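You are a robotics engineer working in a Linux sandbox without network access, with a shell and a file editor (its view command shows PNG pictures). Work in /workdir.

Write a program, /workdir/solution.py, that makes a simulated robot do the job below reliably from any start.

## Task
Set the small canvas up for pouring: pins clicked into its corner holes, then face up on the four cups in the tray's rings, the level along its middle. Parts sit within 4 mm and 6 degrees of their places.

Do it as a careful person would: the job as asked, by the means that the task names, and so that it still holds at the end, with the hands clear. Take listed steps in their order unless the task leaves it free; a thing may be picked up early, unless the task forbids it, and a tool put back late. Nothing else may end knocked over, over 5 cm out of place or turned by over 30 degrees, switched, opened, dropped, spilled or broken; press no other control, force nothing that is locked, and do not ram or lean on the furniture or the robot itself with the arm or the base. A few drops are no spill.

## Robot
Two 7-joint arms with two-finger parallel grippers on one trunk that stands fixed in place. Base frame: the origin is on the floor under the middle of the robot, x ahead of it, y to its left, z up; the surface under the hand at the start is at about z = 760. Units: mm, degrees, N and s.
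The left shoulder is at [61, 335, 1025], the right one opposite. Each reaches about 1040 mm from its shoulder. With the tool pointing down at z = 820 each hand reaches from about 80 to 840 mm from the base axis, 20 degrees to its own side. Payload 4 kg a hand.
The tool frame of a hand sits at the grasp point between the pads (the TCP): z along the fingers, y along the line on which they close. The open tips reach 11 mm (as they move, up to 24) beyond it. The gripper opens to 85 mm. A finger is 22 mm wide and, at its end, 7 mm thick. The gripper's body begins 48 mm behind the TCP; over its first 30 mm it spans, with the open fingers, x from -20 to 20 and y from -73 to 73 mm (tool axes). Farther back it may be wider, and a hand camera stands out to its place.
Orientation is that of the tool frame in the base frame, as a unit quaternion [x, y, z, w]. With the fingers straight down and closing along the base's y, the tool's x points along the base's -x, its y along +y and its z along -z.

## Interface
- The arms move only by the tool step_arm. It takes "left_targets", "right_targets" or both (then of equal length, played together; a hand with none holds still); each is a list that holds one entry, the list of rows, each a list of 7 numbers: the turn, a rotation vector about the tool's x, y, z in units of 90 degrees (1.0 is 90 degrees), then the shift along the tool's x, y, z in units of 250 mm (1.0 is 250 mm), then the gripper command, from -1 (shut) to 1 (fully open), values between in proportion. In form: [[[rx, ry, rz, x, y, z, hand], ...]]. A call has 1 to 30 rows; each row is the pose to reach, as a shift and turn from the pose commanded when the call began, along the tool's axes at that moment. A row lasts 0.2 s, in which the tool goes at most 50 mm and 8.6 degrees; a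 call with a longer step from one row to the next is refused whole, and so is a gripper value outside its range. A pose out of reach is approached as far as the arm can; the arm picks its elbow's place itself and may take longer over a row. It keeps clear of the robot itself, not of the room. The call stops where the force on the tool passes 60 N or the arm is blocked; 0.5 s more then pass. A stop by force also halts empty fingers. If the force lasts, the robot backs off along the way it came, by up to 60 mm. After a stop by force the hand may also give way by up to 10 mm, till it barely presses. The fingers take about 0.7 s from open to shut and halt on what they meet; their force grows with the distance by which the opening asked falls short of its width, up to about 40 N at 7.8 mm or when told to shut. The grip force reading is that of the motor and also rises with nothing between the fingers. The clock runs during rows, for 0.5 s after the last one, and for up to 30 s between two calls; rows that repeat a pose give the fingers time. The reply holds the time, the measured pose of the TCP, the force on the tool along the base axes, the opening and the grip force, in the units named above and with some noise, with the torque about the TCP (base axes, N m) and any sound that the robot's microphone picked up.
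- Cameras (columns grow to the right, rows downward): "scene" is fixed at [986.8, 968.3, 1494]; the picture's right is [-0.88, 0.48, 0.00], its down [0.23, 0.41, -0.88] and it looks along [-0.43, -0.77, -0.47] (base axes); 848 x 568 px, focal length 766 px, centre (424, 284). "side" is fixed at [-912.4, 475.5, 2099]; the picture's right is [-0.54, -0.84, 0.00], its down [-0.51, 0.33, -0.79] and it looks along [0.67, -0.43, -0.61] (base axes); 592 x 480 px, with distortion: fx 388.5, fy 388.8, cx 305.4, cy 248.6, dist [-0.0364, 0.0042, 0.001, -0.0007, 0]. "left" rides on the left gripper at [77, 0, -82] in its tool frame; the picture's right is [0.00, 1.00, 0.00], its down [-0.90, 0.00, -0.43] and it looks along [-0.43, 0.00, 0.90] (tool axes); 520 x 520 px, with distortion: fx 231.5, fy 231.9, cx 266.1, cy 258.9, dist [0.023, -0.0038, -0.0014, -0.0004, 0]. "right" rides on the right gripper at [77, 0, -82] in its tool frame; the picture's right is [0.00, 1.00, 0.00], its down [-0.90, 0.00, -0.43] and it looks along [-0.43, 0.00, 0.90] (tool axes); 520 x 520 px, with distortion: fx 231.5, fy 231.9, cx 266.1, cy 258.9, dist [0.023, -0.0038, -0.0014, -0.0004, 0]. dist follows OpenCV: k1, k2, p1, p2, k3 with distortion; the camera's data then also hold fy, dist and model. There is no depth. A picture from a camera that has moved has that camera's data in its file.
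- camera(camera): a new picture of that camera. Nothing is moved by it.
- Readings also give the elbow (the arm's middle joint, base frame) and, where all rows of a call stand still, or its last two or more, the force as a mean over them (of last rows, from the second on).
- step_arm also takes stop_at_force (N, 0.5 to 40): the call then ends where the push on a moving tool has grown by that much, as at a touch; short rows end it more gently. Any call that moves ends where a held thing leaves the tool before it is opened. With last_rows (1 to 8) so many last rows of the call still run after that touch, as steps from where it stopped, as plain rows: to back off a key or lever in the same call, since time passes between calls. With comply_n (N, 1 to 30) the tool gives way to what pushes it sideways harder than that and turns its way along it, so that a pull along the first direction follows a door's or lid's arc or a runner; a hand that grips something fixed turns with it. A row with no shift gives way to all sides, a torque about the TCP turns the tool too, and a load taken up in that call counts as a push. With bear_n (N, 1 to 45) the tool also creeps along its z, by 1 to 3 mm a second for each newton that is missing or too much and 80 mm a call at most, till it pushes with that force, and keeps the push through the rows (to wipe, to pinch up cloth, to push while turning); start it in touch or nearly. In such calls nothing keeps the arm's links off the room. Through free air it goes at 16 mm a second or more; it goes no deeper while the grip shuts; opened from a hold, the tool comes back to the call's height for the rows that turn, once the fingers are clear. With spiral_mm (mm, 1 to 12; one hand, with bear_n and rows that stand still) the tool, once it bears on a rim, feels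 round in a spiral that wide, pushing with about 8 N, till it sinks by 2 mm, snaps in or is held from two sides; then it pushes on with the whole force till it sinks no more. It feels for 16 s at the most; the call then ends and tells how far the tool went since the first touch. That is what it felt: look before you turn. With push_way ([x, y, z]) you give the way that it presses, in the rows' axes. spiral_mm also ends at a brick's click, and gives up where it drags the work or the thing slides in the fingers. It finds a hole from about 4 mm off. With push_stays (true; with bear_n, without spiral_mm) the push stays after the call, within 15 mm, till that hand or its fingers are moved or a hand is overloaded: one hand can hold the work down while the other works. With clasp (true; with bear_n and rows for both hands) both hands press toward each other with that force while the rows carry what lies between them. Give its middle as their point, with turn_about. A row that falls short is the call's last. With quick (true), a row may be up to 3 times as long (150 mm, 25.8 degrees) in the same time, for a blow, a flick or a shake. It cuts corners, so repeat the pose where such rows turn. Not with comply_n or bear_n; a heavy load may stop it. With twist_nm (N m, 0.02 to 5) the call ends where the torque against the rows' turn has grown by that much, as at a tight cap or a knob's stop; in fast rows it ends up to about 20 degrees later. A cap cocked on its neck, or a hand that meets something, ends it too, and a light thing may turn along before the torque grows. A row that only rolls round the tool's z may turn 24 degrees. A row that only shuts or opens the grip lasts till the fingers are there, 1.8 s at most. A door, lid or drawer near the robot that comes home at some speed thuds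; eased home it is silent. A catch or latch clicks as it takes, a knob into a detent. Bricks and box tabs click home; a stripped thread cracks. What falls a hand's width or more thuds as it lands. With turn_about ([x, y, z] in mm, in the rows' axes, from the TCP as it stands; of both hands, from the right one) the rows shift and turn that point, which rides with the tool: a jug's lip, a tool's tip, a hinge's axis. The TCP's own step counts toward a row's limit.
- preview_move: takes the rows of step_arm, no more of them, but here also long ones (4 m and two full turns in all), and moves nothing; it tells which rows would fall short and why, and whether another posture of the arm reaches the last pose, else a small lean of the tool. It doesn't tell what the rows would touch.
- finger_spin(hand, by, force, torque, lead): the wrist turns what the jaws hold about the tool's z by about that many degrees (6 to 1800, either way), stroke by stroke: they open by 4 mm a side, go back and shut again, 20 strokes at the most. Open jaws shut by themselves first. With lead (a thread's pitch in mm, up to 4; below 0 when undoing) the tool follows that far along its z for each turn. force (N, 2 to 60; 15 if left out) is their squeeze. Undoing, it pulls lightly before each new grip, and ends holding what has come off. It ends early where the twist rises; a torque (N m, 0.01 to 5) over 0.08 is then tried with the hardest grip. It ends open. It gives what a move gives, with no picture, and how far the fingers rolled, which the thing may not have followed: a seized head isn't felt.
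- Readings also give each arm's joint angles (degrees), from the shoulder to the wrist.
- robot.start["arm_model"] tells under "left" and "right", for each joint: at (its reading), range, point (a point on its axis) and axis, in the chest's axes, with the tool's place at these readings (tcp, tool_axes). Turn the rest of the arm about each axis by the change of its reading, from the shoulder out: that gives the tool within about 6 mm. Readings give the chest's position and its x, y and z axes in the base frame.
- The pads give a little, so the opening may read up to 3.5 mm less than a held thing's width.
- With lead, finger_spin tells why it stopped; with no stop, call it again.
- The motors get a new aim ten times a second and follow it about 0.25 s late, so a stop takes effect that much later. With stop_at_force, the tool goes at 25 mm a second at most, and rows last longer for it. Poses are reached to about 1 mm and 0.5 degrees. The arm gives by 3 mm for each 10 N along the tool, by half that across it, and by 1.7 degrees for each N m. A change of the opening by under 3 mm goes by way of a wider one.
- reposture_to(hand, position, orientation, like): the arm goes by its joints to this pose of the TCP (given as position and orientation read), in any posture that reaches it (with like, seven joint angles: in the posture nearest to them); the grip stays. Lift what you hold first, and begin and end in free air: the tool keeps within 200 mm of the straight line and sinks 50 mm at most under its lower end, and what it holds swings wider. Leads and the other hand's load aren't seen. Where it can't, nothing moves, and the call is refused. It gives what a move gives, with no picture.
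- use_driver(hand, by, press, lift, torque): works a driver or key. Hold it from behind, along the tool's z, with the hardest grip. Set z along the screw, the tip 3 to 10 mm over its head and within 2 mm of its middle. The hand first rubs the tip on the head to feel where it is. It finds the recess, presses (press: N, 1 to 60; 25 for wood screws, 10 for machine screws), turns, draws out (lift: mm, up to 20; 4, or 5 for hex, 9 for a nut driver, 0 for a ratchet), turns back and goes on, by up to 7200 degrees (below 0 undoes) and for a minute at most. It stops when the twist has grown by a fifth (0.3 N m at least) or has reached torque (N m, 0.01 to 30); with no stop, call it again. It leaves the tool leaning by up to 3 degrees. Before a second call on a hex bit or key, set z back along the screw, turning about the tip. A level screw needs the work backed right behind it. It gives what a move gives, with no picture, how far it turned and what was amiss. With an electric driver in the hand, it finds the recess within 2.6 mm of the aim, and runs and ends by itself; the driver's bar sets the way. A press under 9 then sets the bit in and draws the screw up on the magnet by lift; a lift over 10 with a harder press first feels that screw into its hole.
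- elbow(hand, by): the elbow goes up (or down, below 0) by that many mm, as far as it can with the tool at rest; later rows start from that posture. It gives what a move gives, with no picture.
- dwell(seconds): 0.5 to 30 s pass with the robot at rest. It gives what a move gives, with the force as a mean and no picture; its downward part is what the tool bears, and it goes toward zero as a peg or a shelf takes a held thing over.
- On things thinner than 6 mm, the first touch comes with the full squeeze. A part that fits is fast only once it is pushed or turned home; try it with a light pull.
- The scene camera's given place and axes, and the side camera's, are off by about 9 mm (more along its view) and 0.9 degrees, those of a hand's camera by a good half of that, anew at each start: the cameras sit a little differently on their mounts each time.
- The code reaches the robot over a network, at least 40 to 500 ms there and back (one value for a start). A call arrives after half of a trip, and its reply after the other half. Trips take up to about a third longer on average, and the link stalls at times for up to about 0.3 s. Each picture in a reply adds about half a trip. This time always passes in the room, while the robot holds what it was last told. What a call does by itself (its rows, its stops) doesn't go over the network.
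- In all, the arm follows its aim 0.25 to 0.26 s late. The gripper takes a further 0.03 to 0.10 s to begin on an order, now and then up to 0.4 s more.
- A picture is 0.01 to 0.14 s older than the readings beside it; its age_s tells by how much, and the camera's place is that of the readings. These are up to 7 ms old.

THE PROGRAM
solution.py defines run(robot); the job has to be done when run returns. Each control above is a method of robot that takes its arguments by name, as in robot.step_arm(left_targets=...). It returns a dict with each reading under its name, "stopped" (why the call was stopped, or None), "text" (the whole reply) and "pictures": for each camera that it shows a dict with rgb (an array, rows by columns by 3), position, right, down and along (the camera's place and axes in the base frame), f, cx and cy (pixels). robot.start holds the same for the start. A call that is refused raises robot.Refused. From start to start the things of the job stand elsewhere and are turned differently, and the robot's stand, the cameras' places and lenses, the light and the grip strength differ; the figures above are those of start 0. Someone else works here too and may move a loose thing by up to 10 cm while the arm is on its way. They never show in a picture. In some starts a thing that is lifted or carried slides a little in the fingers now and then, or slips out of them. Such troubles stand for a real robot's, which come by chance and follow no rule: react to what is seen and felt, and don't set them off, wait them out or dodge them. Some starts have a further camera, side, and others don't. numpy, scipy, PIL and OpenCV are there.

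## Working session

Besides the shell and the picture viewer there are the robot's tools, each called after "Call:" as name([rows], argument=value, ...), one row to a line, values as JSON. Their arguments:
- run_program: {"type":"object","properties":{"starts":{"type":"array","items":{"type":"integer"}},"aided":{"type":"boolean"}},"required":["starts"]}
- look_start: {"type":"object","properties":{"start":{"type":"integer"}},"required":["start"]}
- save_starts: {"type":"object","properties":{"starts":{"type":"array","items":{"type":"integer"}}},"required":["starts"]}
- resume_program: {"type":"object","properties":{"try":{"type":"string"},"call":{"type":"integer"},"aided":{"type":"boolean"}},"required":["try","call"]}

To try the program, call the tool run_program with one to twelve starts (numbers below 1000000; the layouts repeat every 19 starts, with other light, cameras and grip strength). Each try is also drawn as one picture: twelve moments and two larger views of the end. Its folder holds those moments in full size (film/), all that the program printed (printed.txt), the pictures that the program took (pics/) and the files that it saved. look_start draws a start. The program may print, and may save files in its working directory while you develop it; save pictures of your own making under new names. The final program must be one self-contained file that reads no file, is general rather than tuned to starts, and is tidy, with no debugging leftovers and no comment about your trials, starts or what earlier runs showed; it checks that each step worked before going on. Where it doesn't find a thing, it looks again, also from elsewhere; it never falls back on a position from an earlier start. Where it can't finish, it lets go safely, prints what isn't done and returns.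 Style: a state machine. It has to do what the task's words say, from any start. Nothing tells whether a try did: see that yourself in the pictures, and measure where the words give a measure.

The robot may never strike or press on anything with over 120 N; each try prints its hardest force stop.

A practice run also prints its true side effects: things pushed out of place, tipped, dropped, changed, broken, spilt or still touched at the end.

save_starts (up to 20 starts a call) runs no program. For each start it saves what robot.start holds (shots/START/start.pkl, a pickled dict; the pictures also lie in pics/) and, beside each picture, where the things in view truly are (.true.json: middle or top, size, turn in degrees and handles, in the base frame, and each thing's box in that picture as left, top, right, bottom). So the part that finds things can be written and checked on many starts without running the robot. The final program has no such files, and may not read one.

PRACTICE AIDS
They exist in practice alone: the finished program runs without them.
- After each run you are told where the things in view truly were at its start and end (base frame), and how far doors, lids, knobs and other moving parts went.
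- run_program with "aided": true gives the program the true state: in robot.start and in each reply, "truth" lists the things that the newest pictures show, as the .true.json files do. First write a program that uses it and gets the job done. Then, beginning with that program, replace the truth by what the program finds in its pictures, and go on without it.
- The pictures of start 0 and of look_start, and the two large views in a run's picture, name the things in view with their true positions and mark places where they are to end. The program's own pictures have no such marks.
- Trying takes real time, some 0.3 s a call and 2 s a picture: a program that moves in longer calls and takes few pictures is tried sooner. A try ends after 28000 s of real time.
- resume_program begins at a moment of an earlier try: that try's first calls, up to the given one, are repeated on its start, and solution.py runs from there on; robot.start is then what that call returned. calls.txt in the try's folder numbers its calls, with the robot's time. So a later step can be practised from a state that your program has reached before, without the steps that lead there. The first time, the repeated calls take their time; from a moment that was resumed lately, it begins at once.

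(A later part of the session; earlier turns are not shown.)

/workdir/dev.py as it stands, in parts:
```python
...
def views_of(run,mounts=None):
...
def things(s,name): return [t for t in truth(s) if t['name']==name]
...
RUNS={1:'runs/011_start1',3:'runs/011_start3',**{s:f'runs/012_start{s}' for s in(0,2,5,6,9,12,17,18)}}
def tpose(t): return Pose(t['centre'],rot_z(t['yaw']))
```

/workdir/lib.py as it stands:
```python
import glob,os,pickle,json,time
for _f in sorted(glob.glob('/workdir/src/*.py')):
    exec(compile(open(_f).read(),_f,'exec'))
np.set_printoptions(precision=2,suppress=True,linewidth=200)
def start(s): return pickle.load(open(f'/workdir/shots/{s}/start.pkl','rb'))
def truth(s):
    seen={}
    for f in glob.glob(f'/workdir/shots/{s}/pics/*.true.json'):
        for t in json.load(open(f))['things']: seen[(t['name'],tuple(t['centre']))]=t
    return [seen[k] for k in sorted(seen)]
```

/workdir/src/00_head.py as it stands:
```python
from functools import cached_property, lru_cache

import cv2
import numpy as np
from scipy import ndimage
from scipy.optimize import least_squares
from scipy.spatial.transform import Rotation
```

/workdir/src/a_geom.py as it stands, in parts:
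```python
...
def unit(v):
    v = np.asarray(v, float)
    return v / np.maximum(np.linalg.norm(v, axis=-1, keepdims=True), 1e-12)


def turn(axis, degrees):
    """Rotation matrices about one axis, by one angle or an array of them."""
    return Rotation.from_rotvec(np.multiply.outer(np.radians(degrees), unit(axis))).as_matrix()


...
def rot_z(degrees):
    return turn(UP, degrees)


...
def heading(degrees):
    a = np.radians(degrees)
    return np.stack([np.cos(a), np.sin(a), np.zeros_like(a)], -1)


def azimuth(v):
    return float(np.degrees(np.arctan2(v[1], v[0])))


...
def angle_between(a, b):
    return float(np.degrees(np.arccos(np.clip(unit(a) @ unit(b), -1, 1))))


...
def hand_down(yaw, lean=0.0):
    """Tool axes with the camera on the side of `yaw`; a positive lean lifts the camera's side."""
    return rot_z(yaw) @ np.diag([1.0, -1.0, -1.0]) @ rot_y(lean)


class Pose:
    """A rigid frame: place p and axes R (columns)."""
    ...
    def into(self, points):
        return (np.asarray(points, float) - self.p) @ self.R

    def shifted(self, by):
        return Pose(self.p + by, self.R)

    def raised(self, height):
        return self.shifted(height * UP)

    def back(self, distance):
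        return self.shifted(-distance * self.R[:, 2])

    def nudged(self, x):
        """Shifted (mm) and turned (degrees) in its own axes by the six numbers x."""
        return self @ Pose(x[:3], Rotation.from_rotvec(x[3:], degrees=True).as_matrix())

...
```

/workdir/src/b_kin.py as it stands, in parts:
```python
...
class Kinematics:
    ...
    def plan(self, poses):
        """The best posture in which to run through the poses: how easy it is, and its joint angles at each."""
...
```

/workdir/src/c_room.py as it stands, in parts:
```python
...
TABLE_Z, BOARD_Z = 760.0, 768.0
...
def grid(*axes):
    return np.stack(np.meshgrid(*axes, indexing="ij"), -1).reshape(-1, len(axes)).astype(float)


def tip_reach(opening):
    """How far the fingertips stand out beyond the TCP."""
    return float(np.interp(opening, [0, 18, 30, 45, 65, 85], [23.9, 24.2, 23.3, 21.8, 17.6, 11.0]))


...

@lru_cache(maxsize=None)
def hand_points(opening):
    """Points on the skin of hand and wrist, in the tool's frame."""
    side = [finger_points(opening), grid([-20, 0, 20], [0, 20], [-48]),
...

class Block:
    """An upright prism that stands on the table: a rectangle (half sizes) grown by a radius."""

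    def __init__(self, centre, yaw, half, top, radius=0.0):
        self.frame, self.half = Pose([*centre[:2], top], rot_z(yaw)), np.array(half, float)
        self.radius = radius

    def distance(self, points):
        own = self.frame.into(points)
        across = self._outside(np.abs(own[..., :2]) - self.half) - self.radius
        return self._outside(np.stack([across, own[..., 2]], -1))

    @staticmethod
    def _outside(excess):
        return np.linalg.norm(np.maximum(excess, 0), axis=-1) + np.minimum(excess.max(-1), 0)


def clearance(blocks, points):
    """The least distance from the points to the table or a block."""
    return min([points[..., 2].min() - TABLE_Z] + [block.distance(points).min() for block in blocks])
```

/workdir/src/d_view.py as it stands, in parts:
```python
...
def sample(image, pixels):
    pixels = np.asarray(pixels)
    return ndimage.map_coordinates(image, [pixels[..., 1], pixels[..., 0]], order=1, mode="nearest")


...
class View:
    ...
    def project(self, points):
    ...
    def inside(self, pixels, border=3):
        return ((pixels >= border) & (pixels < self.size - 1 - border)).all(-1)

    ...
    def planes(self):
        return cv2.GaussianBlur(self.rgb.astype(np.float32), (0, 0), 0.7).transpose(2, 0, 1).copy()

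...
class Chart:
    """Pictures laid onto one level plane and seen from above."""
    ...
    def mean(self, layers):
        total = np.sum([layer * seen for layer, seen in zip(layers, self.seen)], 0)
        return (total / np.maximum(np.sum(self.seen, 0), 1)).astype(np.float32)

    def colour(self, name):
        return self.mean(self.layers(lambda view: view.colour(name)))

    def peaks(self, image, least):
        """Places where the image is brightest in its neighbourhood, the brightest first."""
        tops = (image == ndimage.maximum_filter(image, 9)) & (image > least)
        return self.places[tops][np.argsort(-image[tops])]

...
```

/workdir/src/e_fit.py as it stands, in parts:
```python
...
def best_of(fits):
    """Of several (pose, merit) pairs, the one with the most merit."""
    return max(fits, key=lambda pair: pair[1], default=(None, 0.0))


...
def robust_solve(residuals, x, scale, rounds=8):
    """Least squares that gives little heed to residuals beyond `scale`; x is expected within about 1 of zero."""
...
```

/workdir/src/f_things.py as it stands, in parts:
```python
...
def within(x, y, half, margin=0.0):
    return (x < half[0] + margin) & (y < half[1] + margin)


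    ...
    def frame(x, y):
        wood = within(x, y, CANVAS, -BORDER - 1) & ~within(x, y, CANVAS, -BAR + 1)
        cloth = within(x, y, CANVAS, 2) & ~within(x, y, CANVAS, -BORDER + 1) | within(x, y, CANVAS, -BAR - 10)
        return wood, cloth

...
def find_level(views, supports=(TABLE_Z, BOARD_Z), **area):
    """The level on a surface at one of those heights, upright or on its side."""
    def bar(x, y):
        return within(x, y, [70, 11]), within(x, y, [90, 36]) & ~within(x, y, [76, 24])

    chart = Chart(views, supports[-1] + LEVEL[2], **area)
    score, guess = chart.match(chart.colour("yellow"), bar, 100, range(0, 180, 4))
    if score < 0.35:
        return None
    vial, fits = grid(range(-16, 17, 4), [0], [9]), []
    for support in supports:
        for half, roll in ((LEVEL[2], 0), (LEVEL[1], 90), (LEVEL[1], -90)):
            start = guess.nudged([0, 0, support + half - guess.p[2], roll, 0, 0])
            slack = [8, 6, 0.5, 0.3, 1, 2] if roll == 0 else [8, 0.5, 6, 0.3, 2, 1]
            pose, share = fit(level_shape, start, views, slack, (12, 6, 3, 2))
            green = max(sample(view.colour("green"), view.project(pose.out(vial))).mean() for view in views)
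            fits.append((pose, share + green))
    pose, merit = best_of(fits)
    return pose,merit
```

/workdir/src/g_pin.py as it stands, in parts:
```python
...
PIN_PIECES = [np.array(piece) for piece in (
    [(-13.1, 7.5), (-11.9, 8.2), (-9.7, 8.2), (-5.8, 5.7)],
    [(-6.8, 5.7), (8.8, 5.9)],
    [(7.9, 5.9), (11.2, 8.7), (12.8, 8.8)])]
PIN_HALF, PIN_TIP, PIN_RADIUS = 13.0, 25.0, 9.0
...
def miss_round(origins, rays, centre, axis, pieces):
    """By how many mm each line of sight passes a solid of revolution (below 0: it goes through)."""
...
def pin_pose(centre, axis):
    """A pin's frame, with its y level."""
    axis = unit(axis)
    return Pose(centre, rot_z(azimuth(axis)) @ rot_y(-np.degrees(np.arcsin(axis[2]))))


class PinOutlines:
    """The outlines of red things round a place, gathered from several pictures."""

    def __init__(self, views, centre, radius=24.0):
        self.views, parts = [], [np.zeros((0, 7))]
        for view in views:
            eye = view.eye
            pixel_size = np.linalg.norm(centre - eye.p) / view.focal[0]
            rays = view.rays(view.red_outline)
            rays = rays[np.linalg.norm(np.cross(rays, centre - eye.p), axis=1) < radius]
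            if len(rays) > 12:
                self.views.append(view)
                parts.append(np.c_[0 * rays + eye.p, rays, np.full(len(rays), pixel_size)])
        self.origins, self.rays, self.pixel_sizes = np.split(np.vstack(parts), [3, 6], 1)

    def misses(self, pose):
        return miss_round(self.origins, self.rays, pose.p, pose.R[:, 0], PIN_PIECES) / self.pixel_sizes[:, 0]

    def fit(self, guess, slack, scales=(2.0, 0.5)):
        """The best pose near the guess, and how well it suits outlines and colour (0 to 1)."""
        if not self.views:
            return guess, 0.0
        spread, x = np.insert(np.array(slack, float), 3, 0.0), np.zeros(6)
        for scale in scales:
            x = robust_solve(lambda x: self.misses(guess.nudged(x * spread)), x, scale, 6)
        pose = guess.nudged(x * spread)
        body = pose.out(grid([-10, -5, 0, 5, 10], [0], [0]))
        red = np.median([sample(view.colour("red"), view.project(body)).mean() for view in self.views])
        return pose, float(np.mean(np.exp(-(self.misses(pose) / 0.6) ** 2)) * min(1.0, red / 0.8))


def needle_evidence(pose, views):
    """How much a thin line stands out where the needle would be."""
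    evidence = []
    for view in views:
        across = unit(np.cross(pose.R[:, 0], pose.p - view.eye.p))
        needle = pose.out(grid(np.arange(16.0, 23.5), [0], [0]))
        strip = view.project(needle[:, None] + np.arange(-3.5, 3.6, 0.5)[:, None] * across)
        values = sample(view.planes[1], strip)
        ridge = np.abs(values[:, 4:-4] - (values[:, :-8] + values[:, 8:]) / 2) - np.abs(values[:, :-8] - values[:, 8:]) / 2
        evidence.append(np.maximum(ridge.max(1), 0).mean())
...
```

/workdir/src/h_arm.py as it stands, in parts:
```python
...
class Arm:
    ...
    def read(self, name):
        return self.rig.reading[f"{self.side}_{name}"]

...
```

View /workdir/v/a.png

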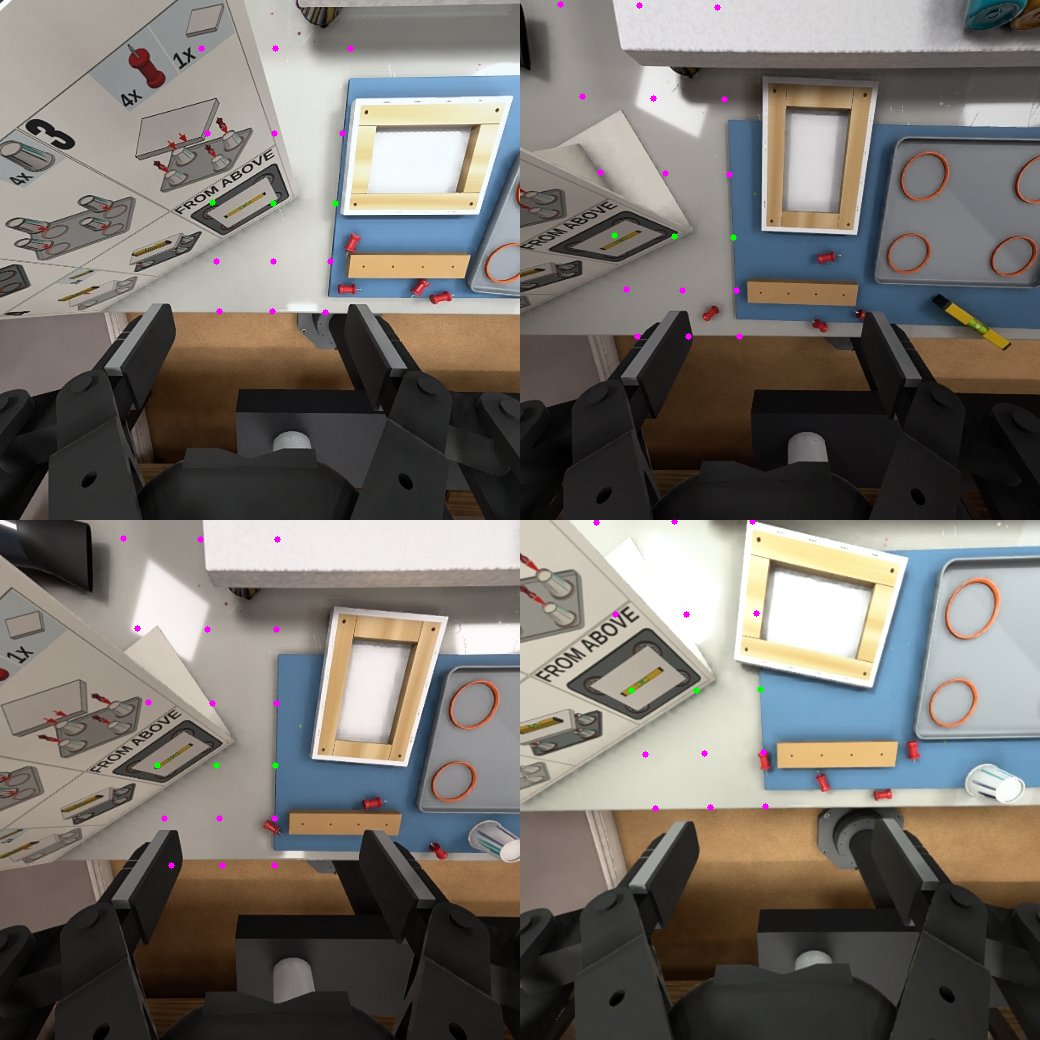

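```bash
cd /workdir; python - <<'EOF'
s=open('src/g_pin.py').read()
a=s.index('class PinOutlines')
s=s[:a]+'''class PinOutlines:
    """The outlines of red things round a place, gathered from several pictures."""

    def __init__(self, views, centre, radius=24.0):
        self.views, parts = [], [np.zeros((0, 7))]
        for view in views:
            eye = view.eye
            pixel_size = np.linalg.norm(centre - eye.p) / view.focal[0]
            rays = view.rays(view.red_outline)
            rays = rays[np.linalg.norm(np.cross(rays, centre - eye.p), axis=1) < radius]
            if len(rays) > 12:
                self.views.append(view)
                parts.append(np.c_[0 * rays + eye.p, rays, np.full(len(rays), pixel_size)])
        self.origins, self.rays, self.pixel_sizes = np.split(np.vstack(parts), [3, 6], 1)

    def misses(self, pose):
        return miss_round(self.origins, self.rays, pose.p, pose.R[:, 0], PIN_PIECES) / self.pixel_sizes[:, 0]

    def fit(self, guess, slack, scales=(2.0, 0.5)):
        """The best pose near the guess, and how much of a pin's outline and colour is there (0 to about 1)."""
        if not self.views:
            return guess, 0.0
        spread, x = np.array(slack, float), np.zeros(6)
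        for scale in scales:
            x = robust_solve(lambda x: self.misses(guess.nudged(x * spread)), x, scale, 6)
        pose = guess.nudged(x * spread)
        body = pose.out(grid([-10, -5, 0, 5, 10], [0], [0]))
        red = np.median([sample(view.colour("red"), view.project(body)).mean() for view in self.views])
        matched = np.exp(-(self.misses(pose) / 0.6) ** 2) @ self.pixel_sizes[:, 0]
        whole = sum(52 + 30 * np.linalg.norm(np.cross(unit(pose.p - view.eye.p), pose.R[:, 0])) for view in self.views)
        return pose, float(matched / whole * min(1.0, red / 0.8))


def needle_evidence(pose, view):
    """How much a thin line stands out where the needle would be."""
    across = unit(np.cross(pose.R[:, 0], pose.p - view.eye.p))
    needle = pose.out(grid(np.arange(16.0, 23.5), [0], [0]))
    values = sample(view.planes[1], view.project(needle[:, None] + np.arange(-3.5, 3.6, 0.5)[:, None] * across))
    left, middle, right = values[:, :-8], values[:, 4:-4], values[:, 8:]
    ridge = np.abs(middle - (left + right) / 2) - np.abs(left - right) / 2
    return float(np.maximum(ridge.max(1), 0).mean())


def fit_pin(views, centre):
    """The pose of a loose pin round a place, however it lies, and its merit."""
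    outlines = PinOutlines(views, centre)
    axes = [*heading(np.arange(0, 180, 45.0)), UP]
    rough, _ = best_of(outlines.fit(pin_pose(centre, axis), [6, 6, 6, 0, 20, 30], [2.0]) for axis in axes)
    fits = [outlines.fit(pin_pose(rough.p, way * rough.R[:, 0]), [3, 3, 3, 0, 10, 10], (1.0, 0.5)) for way in (1, -1)]
    pose, merit = max(fits, key=lambda pair: pair[1] + 0.004 * sum(
        needle_evidence(pair[0], view) / len(outlines.views) for view in outlines.views))
    return pin_pose(pose.p, pose.R[:, 0]), merit


def find_pins(views, may_lie, **area):
    """The pins that lie low over the table, at the places that `may_lie` allows."""
    chart = Chart(views, BOARD_Z + 7, **area)
    red, pins = chart.colour("red") * may_lie(chart.places), []
    for _ in range(9):
        spots = chart.peaks(cv2.GaussianBlur(red, (0, 0), 2.0), 0.4)
        if len(spots) == 0:
            break
        pin, merit = fit_pin(views, spots[0])
        red[np.linalg.norm(chart.places - spots[0], axis=-1) < 12] = 0
        if merit > 0.4 and pin.p[2] < BOARD_Z + 45 and all(pin.gap(other)[0] > 12 for other in pins):
            pins.append(pin)
            red[pin_block(pin).distance(chart.places) < 4] = 0
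    return pins


def pin_block(pin):
    axis = pin.R[:, 0]
    return Block(pin.p, pin.yaw, [8 * np.hypot(*axis[:2]), 0], pin.p[2] + PIN_RADIUS + 9 * abs(axis[2]), PIN_RADIUS + 1)
'''
open('src/g_pin.py','w').write(s)

s=open('src/c_room.py').read()
a=s.index('class Block')
s=s[:a]+'''class Block:
    """An upright prism that stands on the table: a rectangle (half sizes) grown by a radius, solid or just a wall."""

    def __init__(self, centre, yaw, half, top, radius=0.0, wall=None):
        self.frame, self.half = Pose([*centre[:2], top], rot_z(yaw)), np.array(half, float)
        self.radius, self.wall = radius, wall

    def across(self, points):
        """Distance from the ground plan; below 0 inside."""
        across = self._outside(np.abs(self.frame.into(points)[..., :2]) - self.half) - self.radius
        return across if self.wall is None else np.maximum(across, -across - self.wall)

    def distance(self, points):
        return self._outside(np.stack([self.across(points), points[..., 2] - self.frame.p[2]], -1))

    @staticmethod
    def _outside(excess):
        return np.linalg.norm(np.maximum(excess, 0), axis=-1) + np.minimum(excess.max(-1), 0)


def distances(blocks, points):
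    """How far each point is from the table or the nearest block."""
    return np.min([points[..., 2] - TABLE_Z] + [block.distance(points) for block in blocks], 0)


def clearance(blocks, points):
    return distances(blocks, points).min()


def hand_room(blocks, poses, opening):
    """The room left round the hand in each pose; the farther a part is from the fingertips, the more it needs."""
    skin = hand_points(opening)
    need = 0.07 * np.maximum(15 - skin[:, 2], 0)
    return (distances(blocks, np.array([pose.out(skin) for pose in poses]).reshape(-1, len(skin), 3)) - need).min(1)
'''
open('src/c_room.py','w').write(s)
s=open('src/00_head.py').read().replace('from scipy.optimize import least_squares\n','')
s='from enum import Enum, auto\n'+s.replace('lru_cache\n','lru_cache\nfrom itertools import product\n',1)
open('src/00_head.py','w').write(s)
s=open('src/f_things.py').read()
s=s.replace('''    pose, merit = best_of(fits)
    return pose,merit
''','''    pose, merit = best_of(fits)
    return pose if merit > 0.8 else None
''')
open('src/f_things.py','w').write(s)
EOF
cat > t22.py <<'EOF'
from t13 import *
import lib
MO=pickle.load(open('mounts.pkl','rb')); res=[]
of=lib.fit_pin; log=[]
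def fp(v,c):
    r=of(v,c); log.append(round(r[1],2)); return r
lib.fit_pin=fp
for s,run in RUNS.items():
    V,M=views_of(run,MO[s]); t0=time.time(); b=things(s,'blue work board')[0]['centre']
    S=[v for v in V if v.tag=='survey']; T=lambda t:[v for v in V if v.tag==t]; ts=things(s,'giant push pin')
    err=lambda P:min(np.linalg.norm(P.p+6*P.R[:,0]-t['centre']) for t in ts)
    log.clear(); ps=find_pins(S,lambda p:p[...,1]<b[1]+460); print(s,'survey',np.array([err(p) for p in ps]),log,'%.1fs'%(time.time()-t0),end=' | ')
    for k,t in enumerate(ts):
        log.clear(); ps=find_pins(T(f'pin{k}'),lambda p:1,centre=t['centre'][:2],half=(60,60)); print(np.array([err(p) for p in ps]),log,end=' ')
    print()
EOF
python t22.py; python -c "
from lib import *
m=start(0)['arm_model']['right']; print(m['range'])"
```

```text
1 survey [11.63  1.33  0.57  0.71] [0.73, 0.76, 0.69, 0.73] 4.8s | [1.06 0.78] [0.96, 0.72] [0.98] [1.01] [0.63 0.72] [0.89, 0.75] [0.64] [1.02] 
3 survey [0.42 1.47 1.4  2.1 ] [0.84, 0.96, 0.86, 0.85] 3.4s | [11.25] [0.74] [0.29] [0.97] [0.49] [0.91] [0.55] [0.91] 
0 survey [0.73 0.48 0.88 0.48] [1.06, 1.12, 1.0, 0.99] 4.2s | [0.21 0.39] [0.91, 1.14] [1.06 0.98] [0.77, 0.84] [0.37] [1.01] [0.39] [0.89] 
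2 survey [0.81 0.63 0.69 1.28] [0.95, 0.85, 0.94, 0.86] 3.4s | [0.65] [0.92] [0.94] [0.93] [0.42] [0.91] [0.28] [0.84] 
5 survey [0.48 0.99 0.87 2.23] [1.12, 1.04, 0.84, 0.88] 3.7s | [1.11 0.5 ] [0.87, 0.93] [0.3  0.45] [1.08, 0.96] [0.46] [0.88] [0.32] [0.9] 
6 survey [11.02  1.32  1.3   1.24] [0.96, 0.9, 0.93, 0.82] 3.2s | [0.83] [1.01] [0.57] [0.93] [0.37] [0.94] [0.59] [0.88] 
9 survey [0.23 2.25 0.89 1.14] [0.85, 0.77, 0.9, 1.04] 3.9s | [1.71] [0.66] [0.34] [0.7] [0.72] [1.04] [0.22] [0.97] 
12 survey [0.79 0.52 0.72 0.79] [1.08, 1.12, 0.94, 0.81] 3.8s | [0.59] [0.98] [1.19] [0.98] [0.71 0.18] [1.05, 0.98] [0.33] [0.95] 
17 survey [1.23 1.13 1.1  1.52] [1.02, 0.89, 0.96, 0.97] 2.9s | [0.8] [0.83] [1.1] [0.81] [0.51] [0.97] [1.03] [0.97] 
18 survey [0.73 1.62 0.93 0.97] [0.87, 0.93, 1.02, 0.95] 3.3s | [0.51] [0.9] [0.63] [0.88] [0.72] [0.88] [0.78] [1.0] 
[[-175.0, 175.0], [-126.0, 126.0], [-175.0, 175.0], [2.0, 145.0], [-175.0, 175.0], [-117.0, 117.0], [-175.0, 175.0]]
```

```bash
cd /workdir; cat > t23.py <<'EOF'
from t13 import *
MO=pickle.load(open('mounts.pkl','rb'))
V,M=views_of(RUNS[0],MO[0]); b=np.array(things(0,'blue work board')[0]['centre'])
v=[v for v in V if v.tag=='survey' and v.hand=='left'][0]
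r=v.rays(np.array([[299.,201],[238,0],[80,305]])); e=v.eye.p
foot=e+r[0]*(760-e[2])/r[0][2]; f2=e+r[2]*(760-e[2])/r[2][2]; print('foot',foot-b,f2-b, azimuth(f2-foot))
n=np.cross(r[0],r[1]); j=json.load(open('start0/pics/000_scene.json'))
d=unit(np.array(j['along'])+np.array(j['right'])*(341-424)/766+np.array(j['down'])*(447-284)/766); o=np.array(j['position'])
top=o+d*((e-o)@n)/(d@n); print('top',top-b,top, angle_between(top-foot,UP))
EOF
python t23.py
```

```text
foot [  3.38 439.32  -4.  ] [-187.02  837.75   -4.  ] 115.54167897537017
top [138.92 514.52 235.93] [773.92 414.52 999.93] 32.8639185878803
```

```bash
cd /workdir; cat > src/i_scene.py <<'EOF'
# ---------------------------------------------------------------- what is known of the table

class Scene:
    """Where the things were last seen. The canvas's z points out of its back."""

    def __init__(self):
        self.tray = self.board = self.cork = self.canvas = self.level = None
        self.pins, self.cups = [], []       # the loose pins, and all cups
        self.filled = set()                 # corners of the canvas in which a pin stands

    @property
    def bench(self):
        """The middle of the board's top, with x pointing away from the robot."""
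        return self.board @ Pose(BOARD[2] * UP, rot_z(-90))

    def surroundings(self):
        """The zones off the board in which the table's other things stand."""
        card = self.bench @ Pose([3, 439, 0], rot_z(27))
        zones = [(self.bench, 215, 600, -600, 520, 850), (self.bench, 235, 600, -600, 520, 895),
                 (self.bench, 110, 240, -640, -510, 875),
                 (card, 0, 220, 0, 450, 825), (card, 40, 220, 0, 450, 895), (card, 85, 220, 0, 450, 1010)]
        return [Block(frame.out([(x0 + x1) / 2, (y0 + y1) / 2, 0]), frame.yaw, [(x1 - x0) / 2, (y1 - y0) / 2], top)
                for frame, x0, x1, y0, y1, top in zones]

    def hole(self, corner):
        return self.canvas.out(CORNERS[corner] + CANVAS[2] * UP)

    def ring(self, corner):
        return self.tray.out(CORNERS[corner] + (FLOOR_Z - BOARD_Z - TRAY[2]) * UP)

    def cup_in(self, corner):
        """The cup that stands properly in that ring, if any."""
        place = self.ring(corner) + CUP_HALF * UP
        return next((cup for cup in self.cups
                     if np.linalg.norm(cup.p - place) < 3 and angle_between(cup.R[:, 2], UP) < 3.5), None)

    def blocks(self, *without):
        """Everything that a hand must keep clear of."""
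        def wanted(things):
            return [thing for thing in things if thing is not None and not any(thing is other for other in without)]

        def box(thing, half, **more):
            return Block(thing.p, thing.yaw, np.abs(rot_z(-thing.yaw) @ thing.R)[:2] @ half,
                         thing.p[2] + np.abs(thing.R[2]) @ half, **more)

        blocks = [box(self.board, BOARD), box(self.tray, TRAY, wall=7), Block(self.tray.p, self.tray.yaw, TRAY[:2], FLOOR_Z)]
        blocks += [Block(self.ring(corner), 0, [0, 0], RING_Z + 3.5, RING_RADIUS + 2, 4) for corner in range(4)]
        blocks += [box(cork, CORK) for cork in wanted([self.cork])] + [box(level, LEVEL) for level in wanted([self.level])]
        blocks += [pin_block(pin) for pin in wanted(self.pins)]
        for cup in wanted(self.cups):
            tilt = np.hypot(*cup.R[:2, 2])
            blocks += [Block(cup.out([0, 0, z]), 0, [0, 0], cup.out([0, 0, z + 9])[2] + radius * tilt, radius)
                       for z, radius in ((-17, 30), (0, 27), (17, 24))]
        for canvas in wanted([self.canvas]):
            face_down = canvas.R[2, 2] > 0.9
            blocks.append(box(canvas, CANVAS, wall=BAR if face_down else None))
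            blocks += [Block(self.hole(corner), 0, [0, 0], self.hole(corner)[2] + 2 * PIN_HALF, PIN_RADIUS)
                       for corner in self.filled if face_down]
        return blocks + self.surroundings()

    def support(self, point):
        """The height of table, board or tray under a point."""
        if within(*np.abs(self.tray.into(point)[:2]), TRAY):
            return FLOOR_Z
        return BOARD_Z if within(*np.abs(self.board.into(point)[:2]), BOARD) else TABLE_Z

    def free_places(self, near, room, *without):
        """Places on board or tray with that much room round them, the roomy and near ones first."""
        places = self.bench.out(grid(np.arange(-120, 121, 20), np.arange(-340, 341, 20), [0]))
        places[:, 2] = [self.support(place) for place in places]
        standing = [block for block in self.blocks(*without) if block.frame.p[2] > FLOOR_Z + 1]
        free = np.min([block.across(places) for block in standing], 0)
        if self.canvas is not None and not any(self.canvas is other for other in without):
            free[within(*np.abs(self.canvas.into(places))[:, :2].T, CANVAS)] = 0
        order = np.argsort(0.03 * np.linalg.norm(places - near, axis=1) - np.minimum(free, room + 25))
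        return [places[i] for i in order if free[i] >= room]

    def may_hold_loose_pin(self, places):
        """Red things count as loose pins only near the board, and not at the canvas's holes."""
        own = self.bench.into(places)
        allowed = (own[..., 0] > -260) & (np.abs(own[..., 1]) < 560)
        for block in self.surroundings():
            allowed &= block.across(places) > 0
        for corner in self.filled:
            allowed &= np.linalg.norm((places - self.hole(corner))[..., :2], axis=-1) > 26
        return allowed


EOF
cat > src/j_grips.py <<'EOF'
# ---------------------------------------------------------------- ways to hold things

@dataclass
class Grip:
    """A way to take a thing: the tool's pose, the opening to come with, and the thing's pose in the shut hand."""
    tool: Pose
    opening: float
    hold: Pose
    merit: float = 0.0


def reach_ease(arm, pose, lift=45.0):
    """How easily the arm comes down on a pose from above (minus infinity: not at all)."""
    return arm.kin.plan([pose.raised(lift), pose])[0]


def clear_grips(arm, grips, blocks, least=0.8):
    """The grips that the arm can reach without touching anything, the best first."""
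    rated = []
    for grip in grips:
        ease = reach_ease(arm, grip.tool)
        if np.isfinite(ease):
            room = min(hand_room(blocks, [grip.tool], round(opening))[0] for opening in (grip.opening, grip.opening - 8))
            if room >= least:
                rated.append(replace(grip, merit=grip.merit + 0.2 * ease + 2 * min(room, 4)))
    return sorted(rated, key=lambda grip: -grip.merit)


def pin_grips(pin, leans):
    """Grips across a pin's head. With a positive lean the fingers point toward the needle and stop short of the
    flange, so that the pin can be stood in a hole; `depth` is how far their lowest corner reaches past the axis."""
    lying = abs(pin.R[2, 0]) < 0.7
    approaches = ((32, 0, 0), (25, 0, -3), (25, 3, -5), (25, -3, -5), (25, 6.5, -25), (25, -6.5, -25))
    for lean, camera, roll, depth in product(leans, (180, 0), [0] if lying else range(0, 360, 20), (7, 4.5)):
        R = hand_down(camera, lean if camera == 0 else -lean)
        cos, sin = heading(lean)[:2]
        tips = np.array([np.sign(lean) * (10.3 - 11 * cos), 0, 11 * abs(sin) - depth])
        tool = Pose(tips - tip_reach(2 * PIN_RADIUS) * R[:, 2], R)
        placed = pin @ Pose(R=turn([1, 0, 0], roll)) @ tool
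        for opening, shift, cost in approaches if placed.R[2, 2] < -0.45 else ():
            merit = cost + 3 * depth - 0.3 * abs(lean - leans[0]) + 4 * (camera == 180)
            yield Grip(placed.shifted(shift * placed.R[:, 1]), opening, tool.inv(), merit)


def pin_seatings(arm, hold, hole, blocks):
    """Tool poses that stand a held pin in a hole, the best first."""
    upright = [pin_pose(hole + PIN_HALF * UP, -UP) for _ in range(1)][0]
    grips = [Grip(Pose(upright.p, rot_z(yaw) @ upright.R) @ hold.inv(), 30, hold) for yaw in range(0, 360, 15)]
    return [grip.tool for grip in clear_grips(arm, grips, blocks, 0.0)]


def pin_presses(knob):
    """Ways to put the shut fingertips on a pin's knob."""
    for yaw, lean in product(range(0, 360, 30), (0, 12, 24, 36)):
        R = hand_down(yaw, lean)
        yield Grip(Pose(knob - R @ [-11.0 * np.sign(lean), 0, tip_reach(0)], R), 8, Pose(), -0.3 * lean)


def cup_grips(cup):
    for yaw, lean, opening in product(range(0, 360, 20), (0, 10, 20, 30), (72, 60)):
        R = hand_down(yaw, lean)
        tips = (CUP_HALF - 20 + 5 * np.sin(np.radians(lean))) * UP
        tool = Pose(tips - tip_reach(2 * CUP_TOP + 6) * R[:, 2], R)
        yield Grip(cup @ tool, opening, tool.inv(), 0.3 * opening - 0.35 * lean)


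def bar_grips(canvas):
    """Grips from above across a bar of the canvas's frame."""
    for side, camera, lean, opening in product((0, 90, 180, 270), (90, -90), (0, 15, -15), (50, 42)):
        on_long_bar = side % 180 == 90
        R = hand_down(side + camera, lean)
        tips = (CANVAS[int(on_long_bar)] - BAR / 2) * heading(side) + (11 * abs(np.sin(np.radians(lean))) - 4) * UP
        tool = Pose(tips - tip_reach(BAR) * R[:, 2], R)
        yield Grip(canvas @ tool, opening, tool.inv(), 8 * on_long_bar + 0.5 * opening - 0.4 * abs(lean))


def edge_tools(end):
    """Tool poses, in the canvas's frame, that pinch a short edge between its two pins."""
    for swing, up in product((0, 15, -15, 30, -30), (1, -1)):
        way = -end * heading(swing)
        R = np.array([np.cross(up * UP, way), up * UP, way]).T
        yield Pose([end * (CANVAS[0] - 25), 0, 0] - tip_reach(2 * CANVAS[2]) * way, R), -0.3 * abs(swing)


def level_grips(level, places=(0, 12, -12)):
    """Grips from above across the level, however it lies."""
    height = np.abs(level.R[2]) @ LEVEL
    width = 2 * (LEVEL[1] + LEVEL[2] - height)
    flat = Pose(level.p, rot_z(level.yaw))
    for place, yaw, lean, gap in product(places, (0, 180), (0, 10, -10, 20, -20, 30, -30), (22, 10)):
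        R = hand_down(yaw, lean)
        tips = np.array([place, 0, 3 - height + 11 * abs(np.sin(np.radians(lean)))])
        tool = flat @ Pose(tips - tip_reach(width) * R[:, 2], R)
        yield Grip(tool, width + gap, tool.inv() @ level, 0.4 * gap - 0.35 * abs(lean) - 0.3 * abs(place - places[0]))


EOF
sed -i '1i from dataclasses import dataclass, replace' src/00_head.py
sed -i 's/upright = \[pin_pose(hole + PIN_HALF \* UP, -UP) for _ in range(1)\]\[0\]/upright = pin_pose(hole + PIN_HALF * UP, -UP)/' src/j_grips.py
cat > t24.py <<'EOF'
from dev import *
class FR:
    def __init__(s,st): s.start=st
def true_scene(s,flip=1):
    sc=Scene(); g=lambda n:things(s,n)
    b=g('blue work board')[0]; sc.board=Pose(b['centre'],rot_z(b['yaw']+180)); sc.tray=tpose(g('drip tray')[0]); sc.cork=tpose(g('cork block')[0]); sc.canvas=tpose(g('small canvas')[0])
    l=g('pocket level')[0]; sc.level=tpose(l)@Pose(R=turn([1,0,0],l['tilt']))
    sc.cups=[tpose(t) for t in g('riser cup')]
    for t in g('giant push pin'):
        a=flip*heading(t['yaw']+90)*np.sin(np.radians(t['tilt']))+UP*-np.cos(np.radians(t['tilt']))
        sc.pins.append(pin_pose(t['centre']-6*a,a))
    return sc
def arms(s):
    rig=Rig(FR(start(s))); return Arm(rig,'left'),Arm(rig,'right')
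if __name__=='__main__':
  for s in range(19):
    L,R=arms(s); t0=time.time(); out=[]
    for flip in(1,-1):
        sc=true_scene(s,flip)
        for p in sc.pins:
            bl=sc.blocks(p); d=clear_grips(L,pin_grips(p,(45,35,55)),bl)
            if d: out.append('D%d'%d[0].merit)
            else:
                d=clear_grips(L,pin_grips(p,(0,20,-20,-45)),bl); out.append('v%d'%d[0].merit if d else 'XX')
        out.append('|')
    sc.pins=[]; se=[]
    for hold in (next(pin_grips(pin_pose([0,0,0],[1,0,0]),(45,))).hold,):
        sc.filled=set()
        for c in sorted(range(4),key=lambda c:-np.linalg.norm(sc.hole(c)-L.kin.shoulder)):
            se.append((len(pin_seatings(L,hold,sc.hole(c),sc.blocks())),len(clear_grips(L,pin_presses(sc.hole(c)+26*UP),sc.blocks())))); sc.filled.add(c)
    print(s,*out,se,'bar',len(clear_grips(L,bar_grips(sc.canvas),sc.blocks())),'cups',[len(clear_grips(R,cup_grips(c),sc.blocks(c))) for c in sc.cups],'lev',[len(clear_grips(a,level_grips(sc.level),sc.blocks(sc.level))) for a in(L,R)],'%.0fs'%(time.time()-t0))
EOF
python t24.py
```

```text
0 D28 v20 D33 v27 | D31 D26 D26 XX | [(8, 14), (8, 29), (13, 41), (12, 43)] bar 18 cups [144, 138, 46, 29] lev [24, 84] 22s
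1 D-2 D35 D26 v32 | XX D31 XX D31 | [(10, 31), (9, 37), (15, 45), (13, 44)] bar 24 cups [140, 144, 116, 48] lev [0, 84] 26s
2 v30 D27 v33 v30 | D31 D30 D31 D26 | [(8, 24), (8, 37), (15, 46), (12, 45)] bar 17 cups [144, 144, 144, 52] lev [36, 84] 25s
3 D32 XX D34 D18 | D33 XX D32 D30 | [(10, 33), (9, 33), (15, 45), (12, 43)] bar 18 cups [144, 144, 112, 87] lev [64, 64] 27s
4 D30 D30 v2 D32 | D35 D27 D33 D25 | [(7, 11), (9, 15), (7, 20), (12, 42)] bar 12 cups [144, 138, 100, 46] lev [0, 0] 23s
5 D34 D26 XX v20 | D25 D20 XX D30 | [(8, 13), (6, 12), (14, 45), (14, 44)] bar 14 cups [144, 134, 104, 52] lev [16, 84] 21s
6 D33 D35 D27 v-4 | D30 D32 v25 D8 | [(7, 5), (3, 0), (16, 46), (13, 43)] bar 14 cups [144, 144, 128, 110] lev [68, 80] 24s
7 D35 D29 v35 v31 | D35 D34 D35 D28 | [(9, 18), (8, 31), (14, 42), (13, 43)] bar 20 cups [136, 134, 102, 46] lev [36, 82] 22s
8 D32 XX XX D30 | D30 XX XX D30 | [(11, 36), (9, 36), (16, 46), (14, 44)] bar 24 cups [132, 144, 124, 122] lev [20, 84] 25s
9 D5 v11 v23 D1 | D25 D28 v23 D27 | [(8, 31), (10, 37), (14, 45), (14, 48)] bar 20 cups [144, 144, 120, 118] lev [84, 84] 31s
10 v35 D0 D27 D29 | D35 D31 v22 D27 | [(7, 10), (5, 2), (14, 46), (9, 29)] bar 14 cups [140, 140, 124, 120] lev [12, 84] 15s
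11 v35 D8 D30 v4 | D30 XX D32 v21 | [(10, 31), (9, 34), (15, 45), (13, 44)] bar 24 cups [142, 144, 136, 124] lev [0, 78] 20s
12 D35 D28 D30 v2 | D32 D32 D29 D25 | [(9, 11), (8, 13), (15, 42), (13, 45)] bar 14 cups [138, 132, 46, 23] lev [52, 84] 12s
13 D33 D37 D30 XX | D28 D30 D35 XX | [(7, 8), (10, 30), (6, 20), (12, 42)] bar 16 cups [140, 136, 98, 33] lev [48, 78] 14s
14 D28 D29 v2 v4 | D32 D30 D31 v28 | [(8, 11), (5, 16), (11, 33), (13, 44)] bar 18 cups [144, 138, 100, 94] lev [24, 84] 18s
15 D8 D30 D35 D35 | XX D35 D31 v35 | [(7, 7), (8, 14), (13, 41), (13, 44)] bar 14 cups [138, 140, 116, 52] lev [12, 26] 21s
16 v21 D34 XX D32 | v32 D32 D17 v28 | [(11, 36), (9, 36), (16, 46), (14, 44)] bar 24 cups [128, 144, 138, 109] lev [38, 84] 30s
17 v26 D35 D35 D32 | v26 D35 D32 D35 | [(5, 0), (6, 1), (14, 43), (16, 45)] bar 14 cups [144, 144, 138, 116] lev [84, 84] 26s
18 XX D30 v23 v24 | XX v20 D23 D33 | [(6, 6), (9, 10), (6, 18), (12, 39)] bar 12 cups [128, 104, 90, 16] lev [60, 84] 25s
```

```bash
cd /workdir; cat > t25.py <<'EOF'
from t24 import *
for s,k,flip in((0,3,-1),(1,0,-1),(1,2,-1),(3,1,1),(5,2,1),(8,1,1),(8,2,1),(11,1,-1),(13,3,1),(15,0,-1),(16,2,1),(18,0,1)):
    L,R=arms(s); sc=true_scene(s,flip); p=sc.pins[k]; bl=sc.blocks(p); best=[]
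    for g in pin_grips(p,(0,20,-20,45)):
        e=reach_ease(L,g.tool); 
        for o in (g.opening,):
            sk=hand_points(round(o)); d=np.array([b.distance(g.tool.out(sk))-0.07*np.maximum(15-sk[:,2],0) for b in bl]); i,j=np.unravel_index(d.argmin(),d.shape)
            best.append((round(d.min(),1),round(e),) if 0 else (round(d.min(),1),float(e),g.opening,g.merit,i,sk[j]))
    best.sort(key=lambda b:-b[0]-100*np.isfinite(b[1])); b=best[0]
    print(s,k,p.p,'az%.0f'%p.yaw,b[:4],'block',bl[b[4]].frame.p,bl[b[4]].half,b[5],'gap to cork %.1f'%(bl[7].across(p.out(grid([-12,0,12],[0],[0]))).min()-8.8))
EOF
python t25.py
```

```text
0 3 [562.36 256.05 776.9 ] az-20 (np.float64(-3.5), 9.54526943078622, 32, 11.5) block [535. 160. 784.] [95. 20.] [  3.85 -23.    23.1 ] gap to cork -3.6
1 0 [405.35 -64.85 768.9 ] az103 (np.float64(-5.8), 18.0, 25, -13.5) block [427.05 -64.67 786.05] [8. 0.] [ 11.   -19.5   23.68] gap to cork 124.8
1 2 [427.05 -64.67 776.9 ] az71 (np.float64(-0.1), 29.88189530334307, 25, -13.5) block [405.35 -64.85 778.05] [8. 0.] [ 3.85 19.5  23.68] gap to cork 114.3
3 1 [449.9 271.  776.9] az89 (np.float64(-0.4), 20.464940548891576, 25, -7.5) block [485. 310. 784.] [95. 20.] [ 11.   -24.5   12.68] gap to cork 6.1
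5 2 [510.33 412.05 776.9 ] az19 (np.float64(-2.8), 6.908359104163878, 25, -6.0) block [535. 310. 784.] [95. 20.] [ -3.85 -19.5   23.68] gap to cork -0.3
8 1 [408.69   0.99 768.9 ] az-87 (np.float64(-2.2), 26.750617587749872, 25, -6.0) block [585.   0. 768.] [380. 165.] [-11.    19.5   23.68] gap to cork 153.5
8 2 [409.52 101.02 768.9 ] az95 (np.float64(-1.5), 15.374448595683589, 25, -13.5) block [585.   0. 768.] [380. 165.] [-11.   -19.5   23.68] gap to cork 68.0
11 1 [464.91 247.25 776.9 ] az-119 (np.float64(-3.8), 24.413648022167706, 25, -13.5) block [493. 177. 784.] [95. 20.] [ 3.85 19.5  23.68] gap to cork -5.1
13 3 [568.85 240.71 776.9 ] az-108 (np.float64(-1.6), 30.0, 25, -6.0) block [535. 160. 784.] [95. 20.] [-11.   -19.5   23.68] gap to cork 1.3
15 0 [458.45 -76.82 768.9 ] az104 (np.float64(-0.1), 19.32913628649493, 25, -13.5) block [635. -50. 768.] [380. 165.] [ -3.85 -19.5   23.68] gap to cork 180.9
16 2 [519.15 319.71 776.9 ] az-72 (np.float64(-1.3), 30.0, 25, -6.0) block [485. 260. 784.] [95. 20.] [ 11.   -19.5   23.68] gap to cork 1.6
18 0 [508.17 233.94 768.9 ] az-82 (np.float64(-0.3), 30.0, 25, -21.0) block [685.  50. 768.] [380. 165.] [11.   19.5  23.68] gap to cork 46.4
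```

```bash
cd /workdir; python - <<'EOF'
s=open('src/c_room.py').read()
a=s.index('def distances')
s=s[:a]+'''def distances(blocks, points):
    """How far each point is from the table or the nearest block, up to 40 mm."""
    least = np.minimum(points[..., 2] - TABLE_Z, 40.0)
    for block in blocks:
        offset = points - block.frame.p
        near = (offset[..., 2] < 40) & (np.hypot(offset[..., 0], offset[..., 1]) < block.extent + 40)
        if near.any():
            least[near] = np.minimum(least[near], block.distance(points[near]))
    return least


def clearance(blocks, points):
    return distances(blocks, points).min()


def hand_room(blocks, poses, openings):
    """The room left round the hand in each pose; the farther a part is from the fingertips, the more it needs."""
    skins = np.array([hand_points(round(opening)) for opening in openings])
    points = np.array([pose.out(skin) for pose, skin in zip(poses, skins)])
    return (distances(blocks, points) - 0.07 * np.maximum(15 - skins[..., 2], 0)).min(1)
'''
s=s.replace("self.radius, self.wall = radius, wall\n","self.radius, self.wall, self.extent = radius, wall, np.hypot(*half) + radius\n")
open('src/c_room.py','w').write(s)
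s=open('src/j_grips.py').read()
a=s.index('def clear_grips'); b=s.index('def pin_grips')
s=s[:a]+'''def clear_grips(arm, grips, blocks, least=0.8):
    """The grips that the arm can reach with that much room to spare, about the best first."""
    grips = sorted(grips, key=lambda grip: -grip.merit)
    for first in range(0, len(grips), 48):
        batch, rated = grips[first:first + 48], []
        rooms = np.minimum(*(hand_room(blocks, [grip.tool for grip in batch], [grip.opening - shut for grip in batch])
                             for shut in (0, 7)))
        for grip, room in zip(batch, rooms):
            ease = reach_ease(arm, grip.tool) if room >= least else -np.inf
            if np.isfinite(ease):
                rated.append(replace(grip, merit=grip.merit + 0.2 * ease + 2 * min(room, 4)))
        yield from sorted(rated, key=lambda grip: -grip.merit)


'''+s[b:]
a=s.index('def pin_grips'); b=s.index('def pin_presses')
s=s[:a]+'''def pin_grips(pin, leans, depths=(7, 4.5), sways=(0,)):
    """Grips across a pin's head. With a positive lean the fingers point toward the needle and stop short of the
    flange, so that the pin can be stood in a hole. The depth is how far their lowest corner reaches past the axis."""
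    rolls = sways if abs(pin.R[2, 0]) < 0.7 else range(0, 360, 20)
    approaches = ((32, 0, 0), (25, 0, -3), (25, 3, -5), (25, -3, -5), (25, 6, -25), (25, -6, -25))
    for lean, camera, roll, depth in product(leans, (180, 0), rolls, depths):
        R = hand_down(camera, lean if camera == 0 else -lean)
        cos, sin = heading(lean)[:2]
        tips = np.array([np.sign(lean) * (10.3 - 11 * cos), 0, 11 * abs(sin) - depth])
        tool = Pose(tips - tip_reach(2 * PIN_RADIUS) * R[:, 2], R)
        placed = pin @ Pose(R=turn([1, 0, 0], roll)) @ tool
        for opening, shift, cost in approaches if placed.R[2, 2] < -0.45 else ():
            merit = cost + 3 * depth - 0.3 * abs(lean - leans[0]) + 4 * (camera == 180) - 10 * abs(placed.R[2, 1])
            yield Grip(placed.shifted(shift * placed.R[:, 1]), opening, tool.inv(), merit)


def pin_placings(hold, pin, yaws=range(0, 360, 15)):
    """Ways to bring a held pin to a pose, turned about the vertical as suits the arm."""
    return [Grip(Pose(pin.p, rot_z(yaw) @ pin.R) @ hold.inv(), 30, hold) for yaw in yaws]


'''+s[b:]
open('src/j_grips.py','w').write(s)
s=open('t24.py').read()
s=s.replace("d=clear_grips(L,pin_grips(p,(45,35,55)),bl)","d=next(clear_grips(L,pin_grips(p,(45,35,55)),bl),None)").replace("d[0].merit","d.merit")
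s=s.replace("d=clear_grips(L,pin_grips(p,(0,20,-20,-45)),bl)","d=next(clear_grips(L,pin_grips(p,(0,20,-20,-45),(7,4.5,3),(0,13,-13)),bl,.4),None)")
s=s[:s.index("    sc.pins=[]; se=[]")]+"    print(s,*out,'%.0fs'%(time.time()-t0))\n"
s=s.replace("bl=sc.blocks(p);","bl=sc.blocks(p)\n            if bl[7].across(p.out(grid([-12,0,12],[0],[0]))).min()<8: out.append('--'); continue\n           ")
open('t24.py','w').write(s)
EOF
python t24.py
```

```text
0 D28 v20 D33 -- | D31 D26 D26 -- | 1s
1 v-17 D35 D26 v32 | XX D31 v16 D32 | 2s
2 v30 D27 v33 v30 | D31 D30 D32 D26 | 1s
3 D32 v-7 D35 D18 | D33 v-12 D32 D30 | 2s
4 D30 D31 v3 D32 | D35 D27 D33 D25 | 1s
5 D34 D26 XX v20 | D25 D20 XX D31 | 2s
6 D33 D35 D27 v7 | D30 D32 v25 D8 | 1s
7 D35 D29 v35 v31 | D35 D34 D35 D28 | 1s
8 D32 v11 v15 D30 | D30 v11 v14 D30 | 1s
9 D2 v13 v23 D1 | D25 D28 v23 D27 | 1s
10 v35 D0 D28 D29 | D35 D31 v22 D27 | 1s
11 v35 D-2 D30 v12 | D30 -- D32 v21 | 1s
12 D35 D28 D30 v8 | D32 D32 D29 D25 | 1s
13 D33 D37 D30 v-17 | D28 D30 D35 -- | 1s
14 D28 -- v12 v13 | D32 D30 D31 v28 | 1s
15 D7 D30 D35 D35 | v18 D35 D31 v35 | 1s
16 -- D34 v-12 D32 | v32 D32 D17 v29 | 1s
17 v26 D35 D35 D32 | v27 D35 D32 D35 | 1s
18 v14 D30 v28 v24 | v16 -- D23 D33 | 2s
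```

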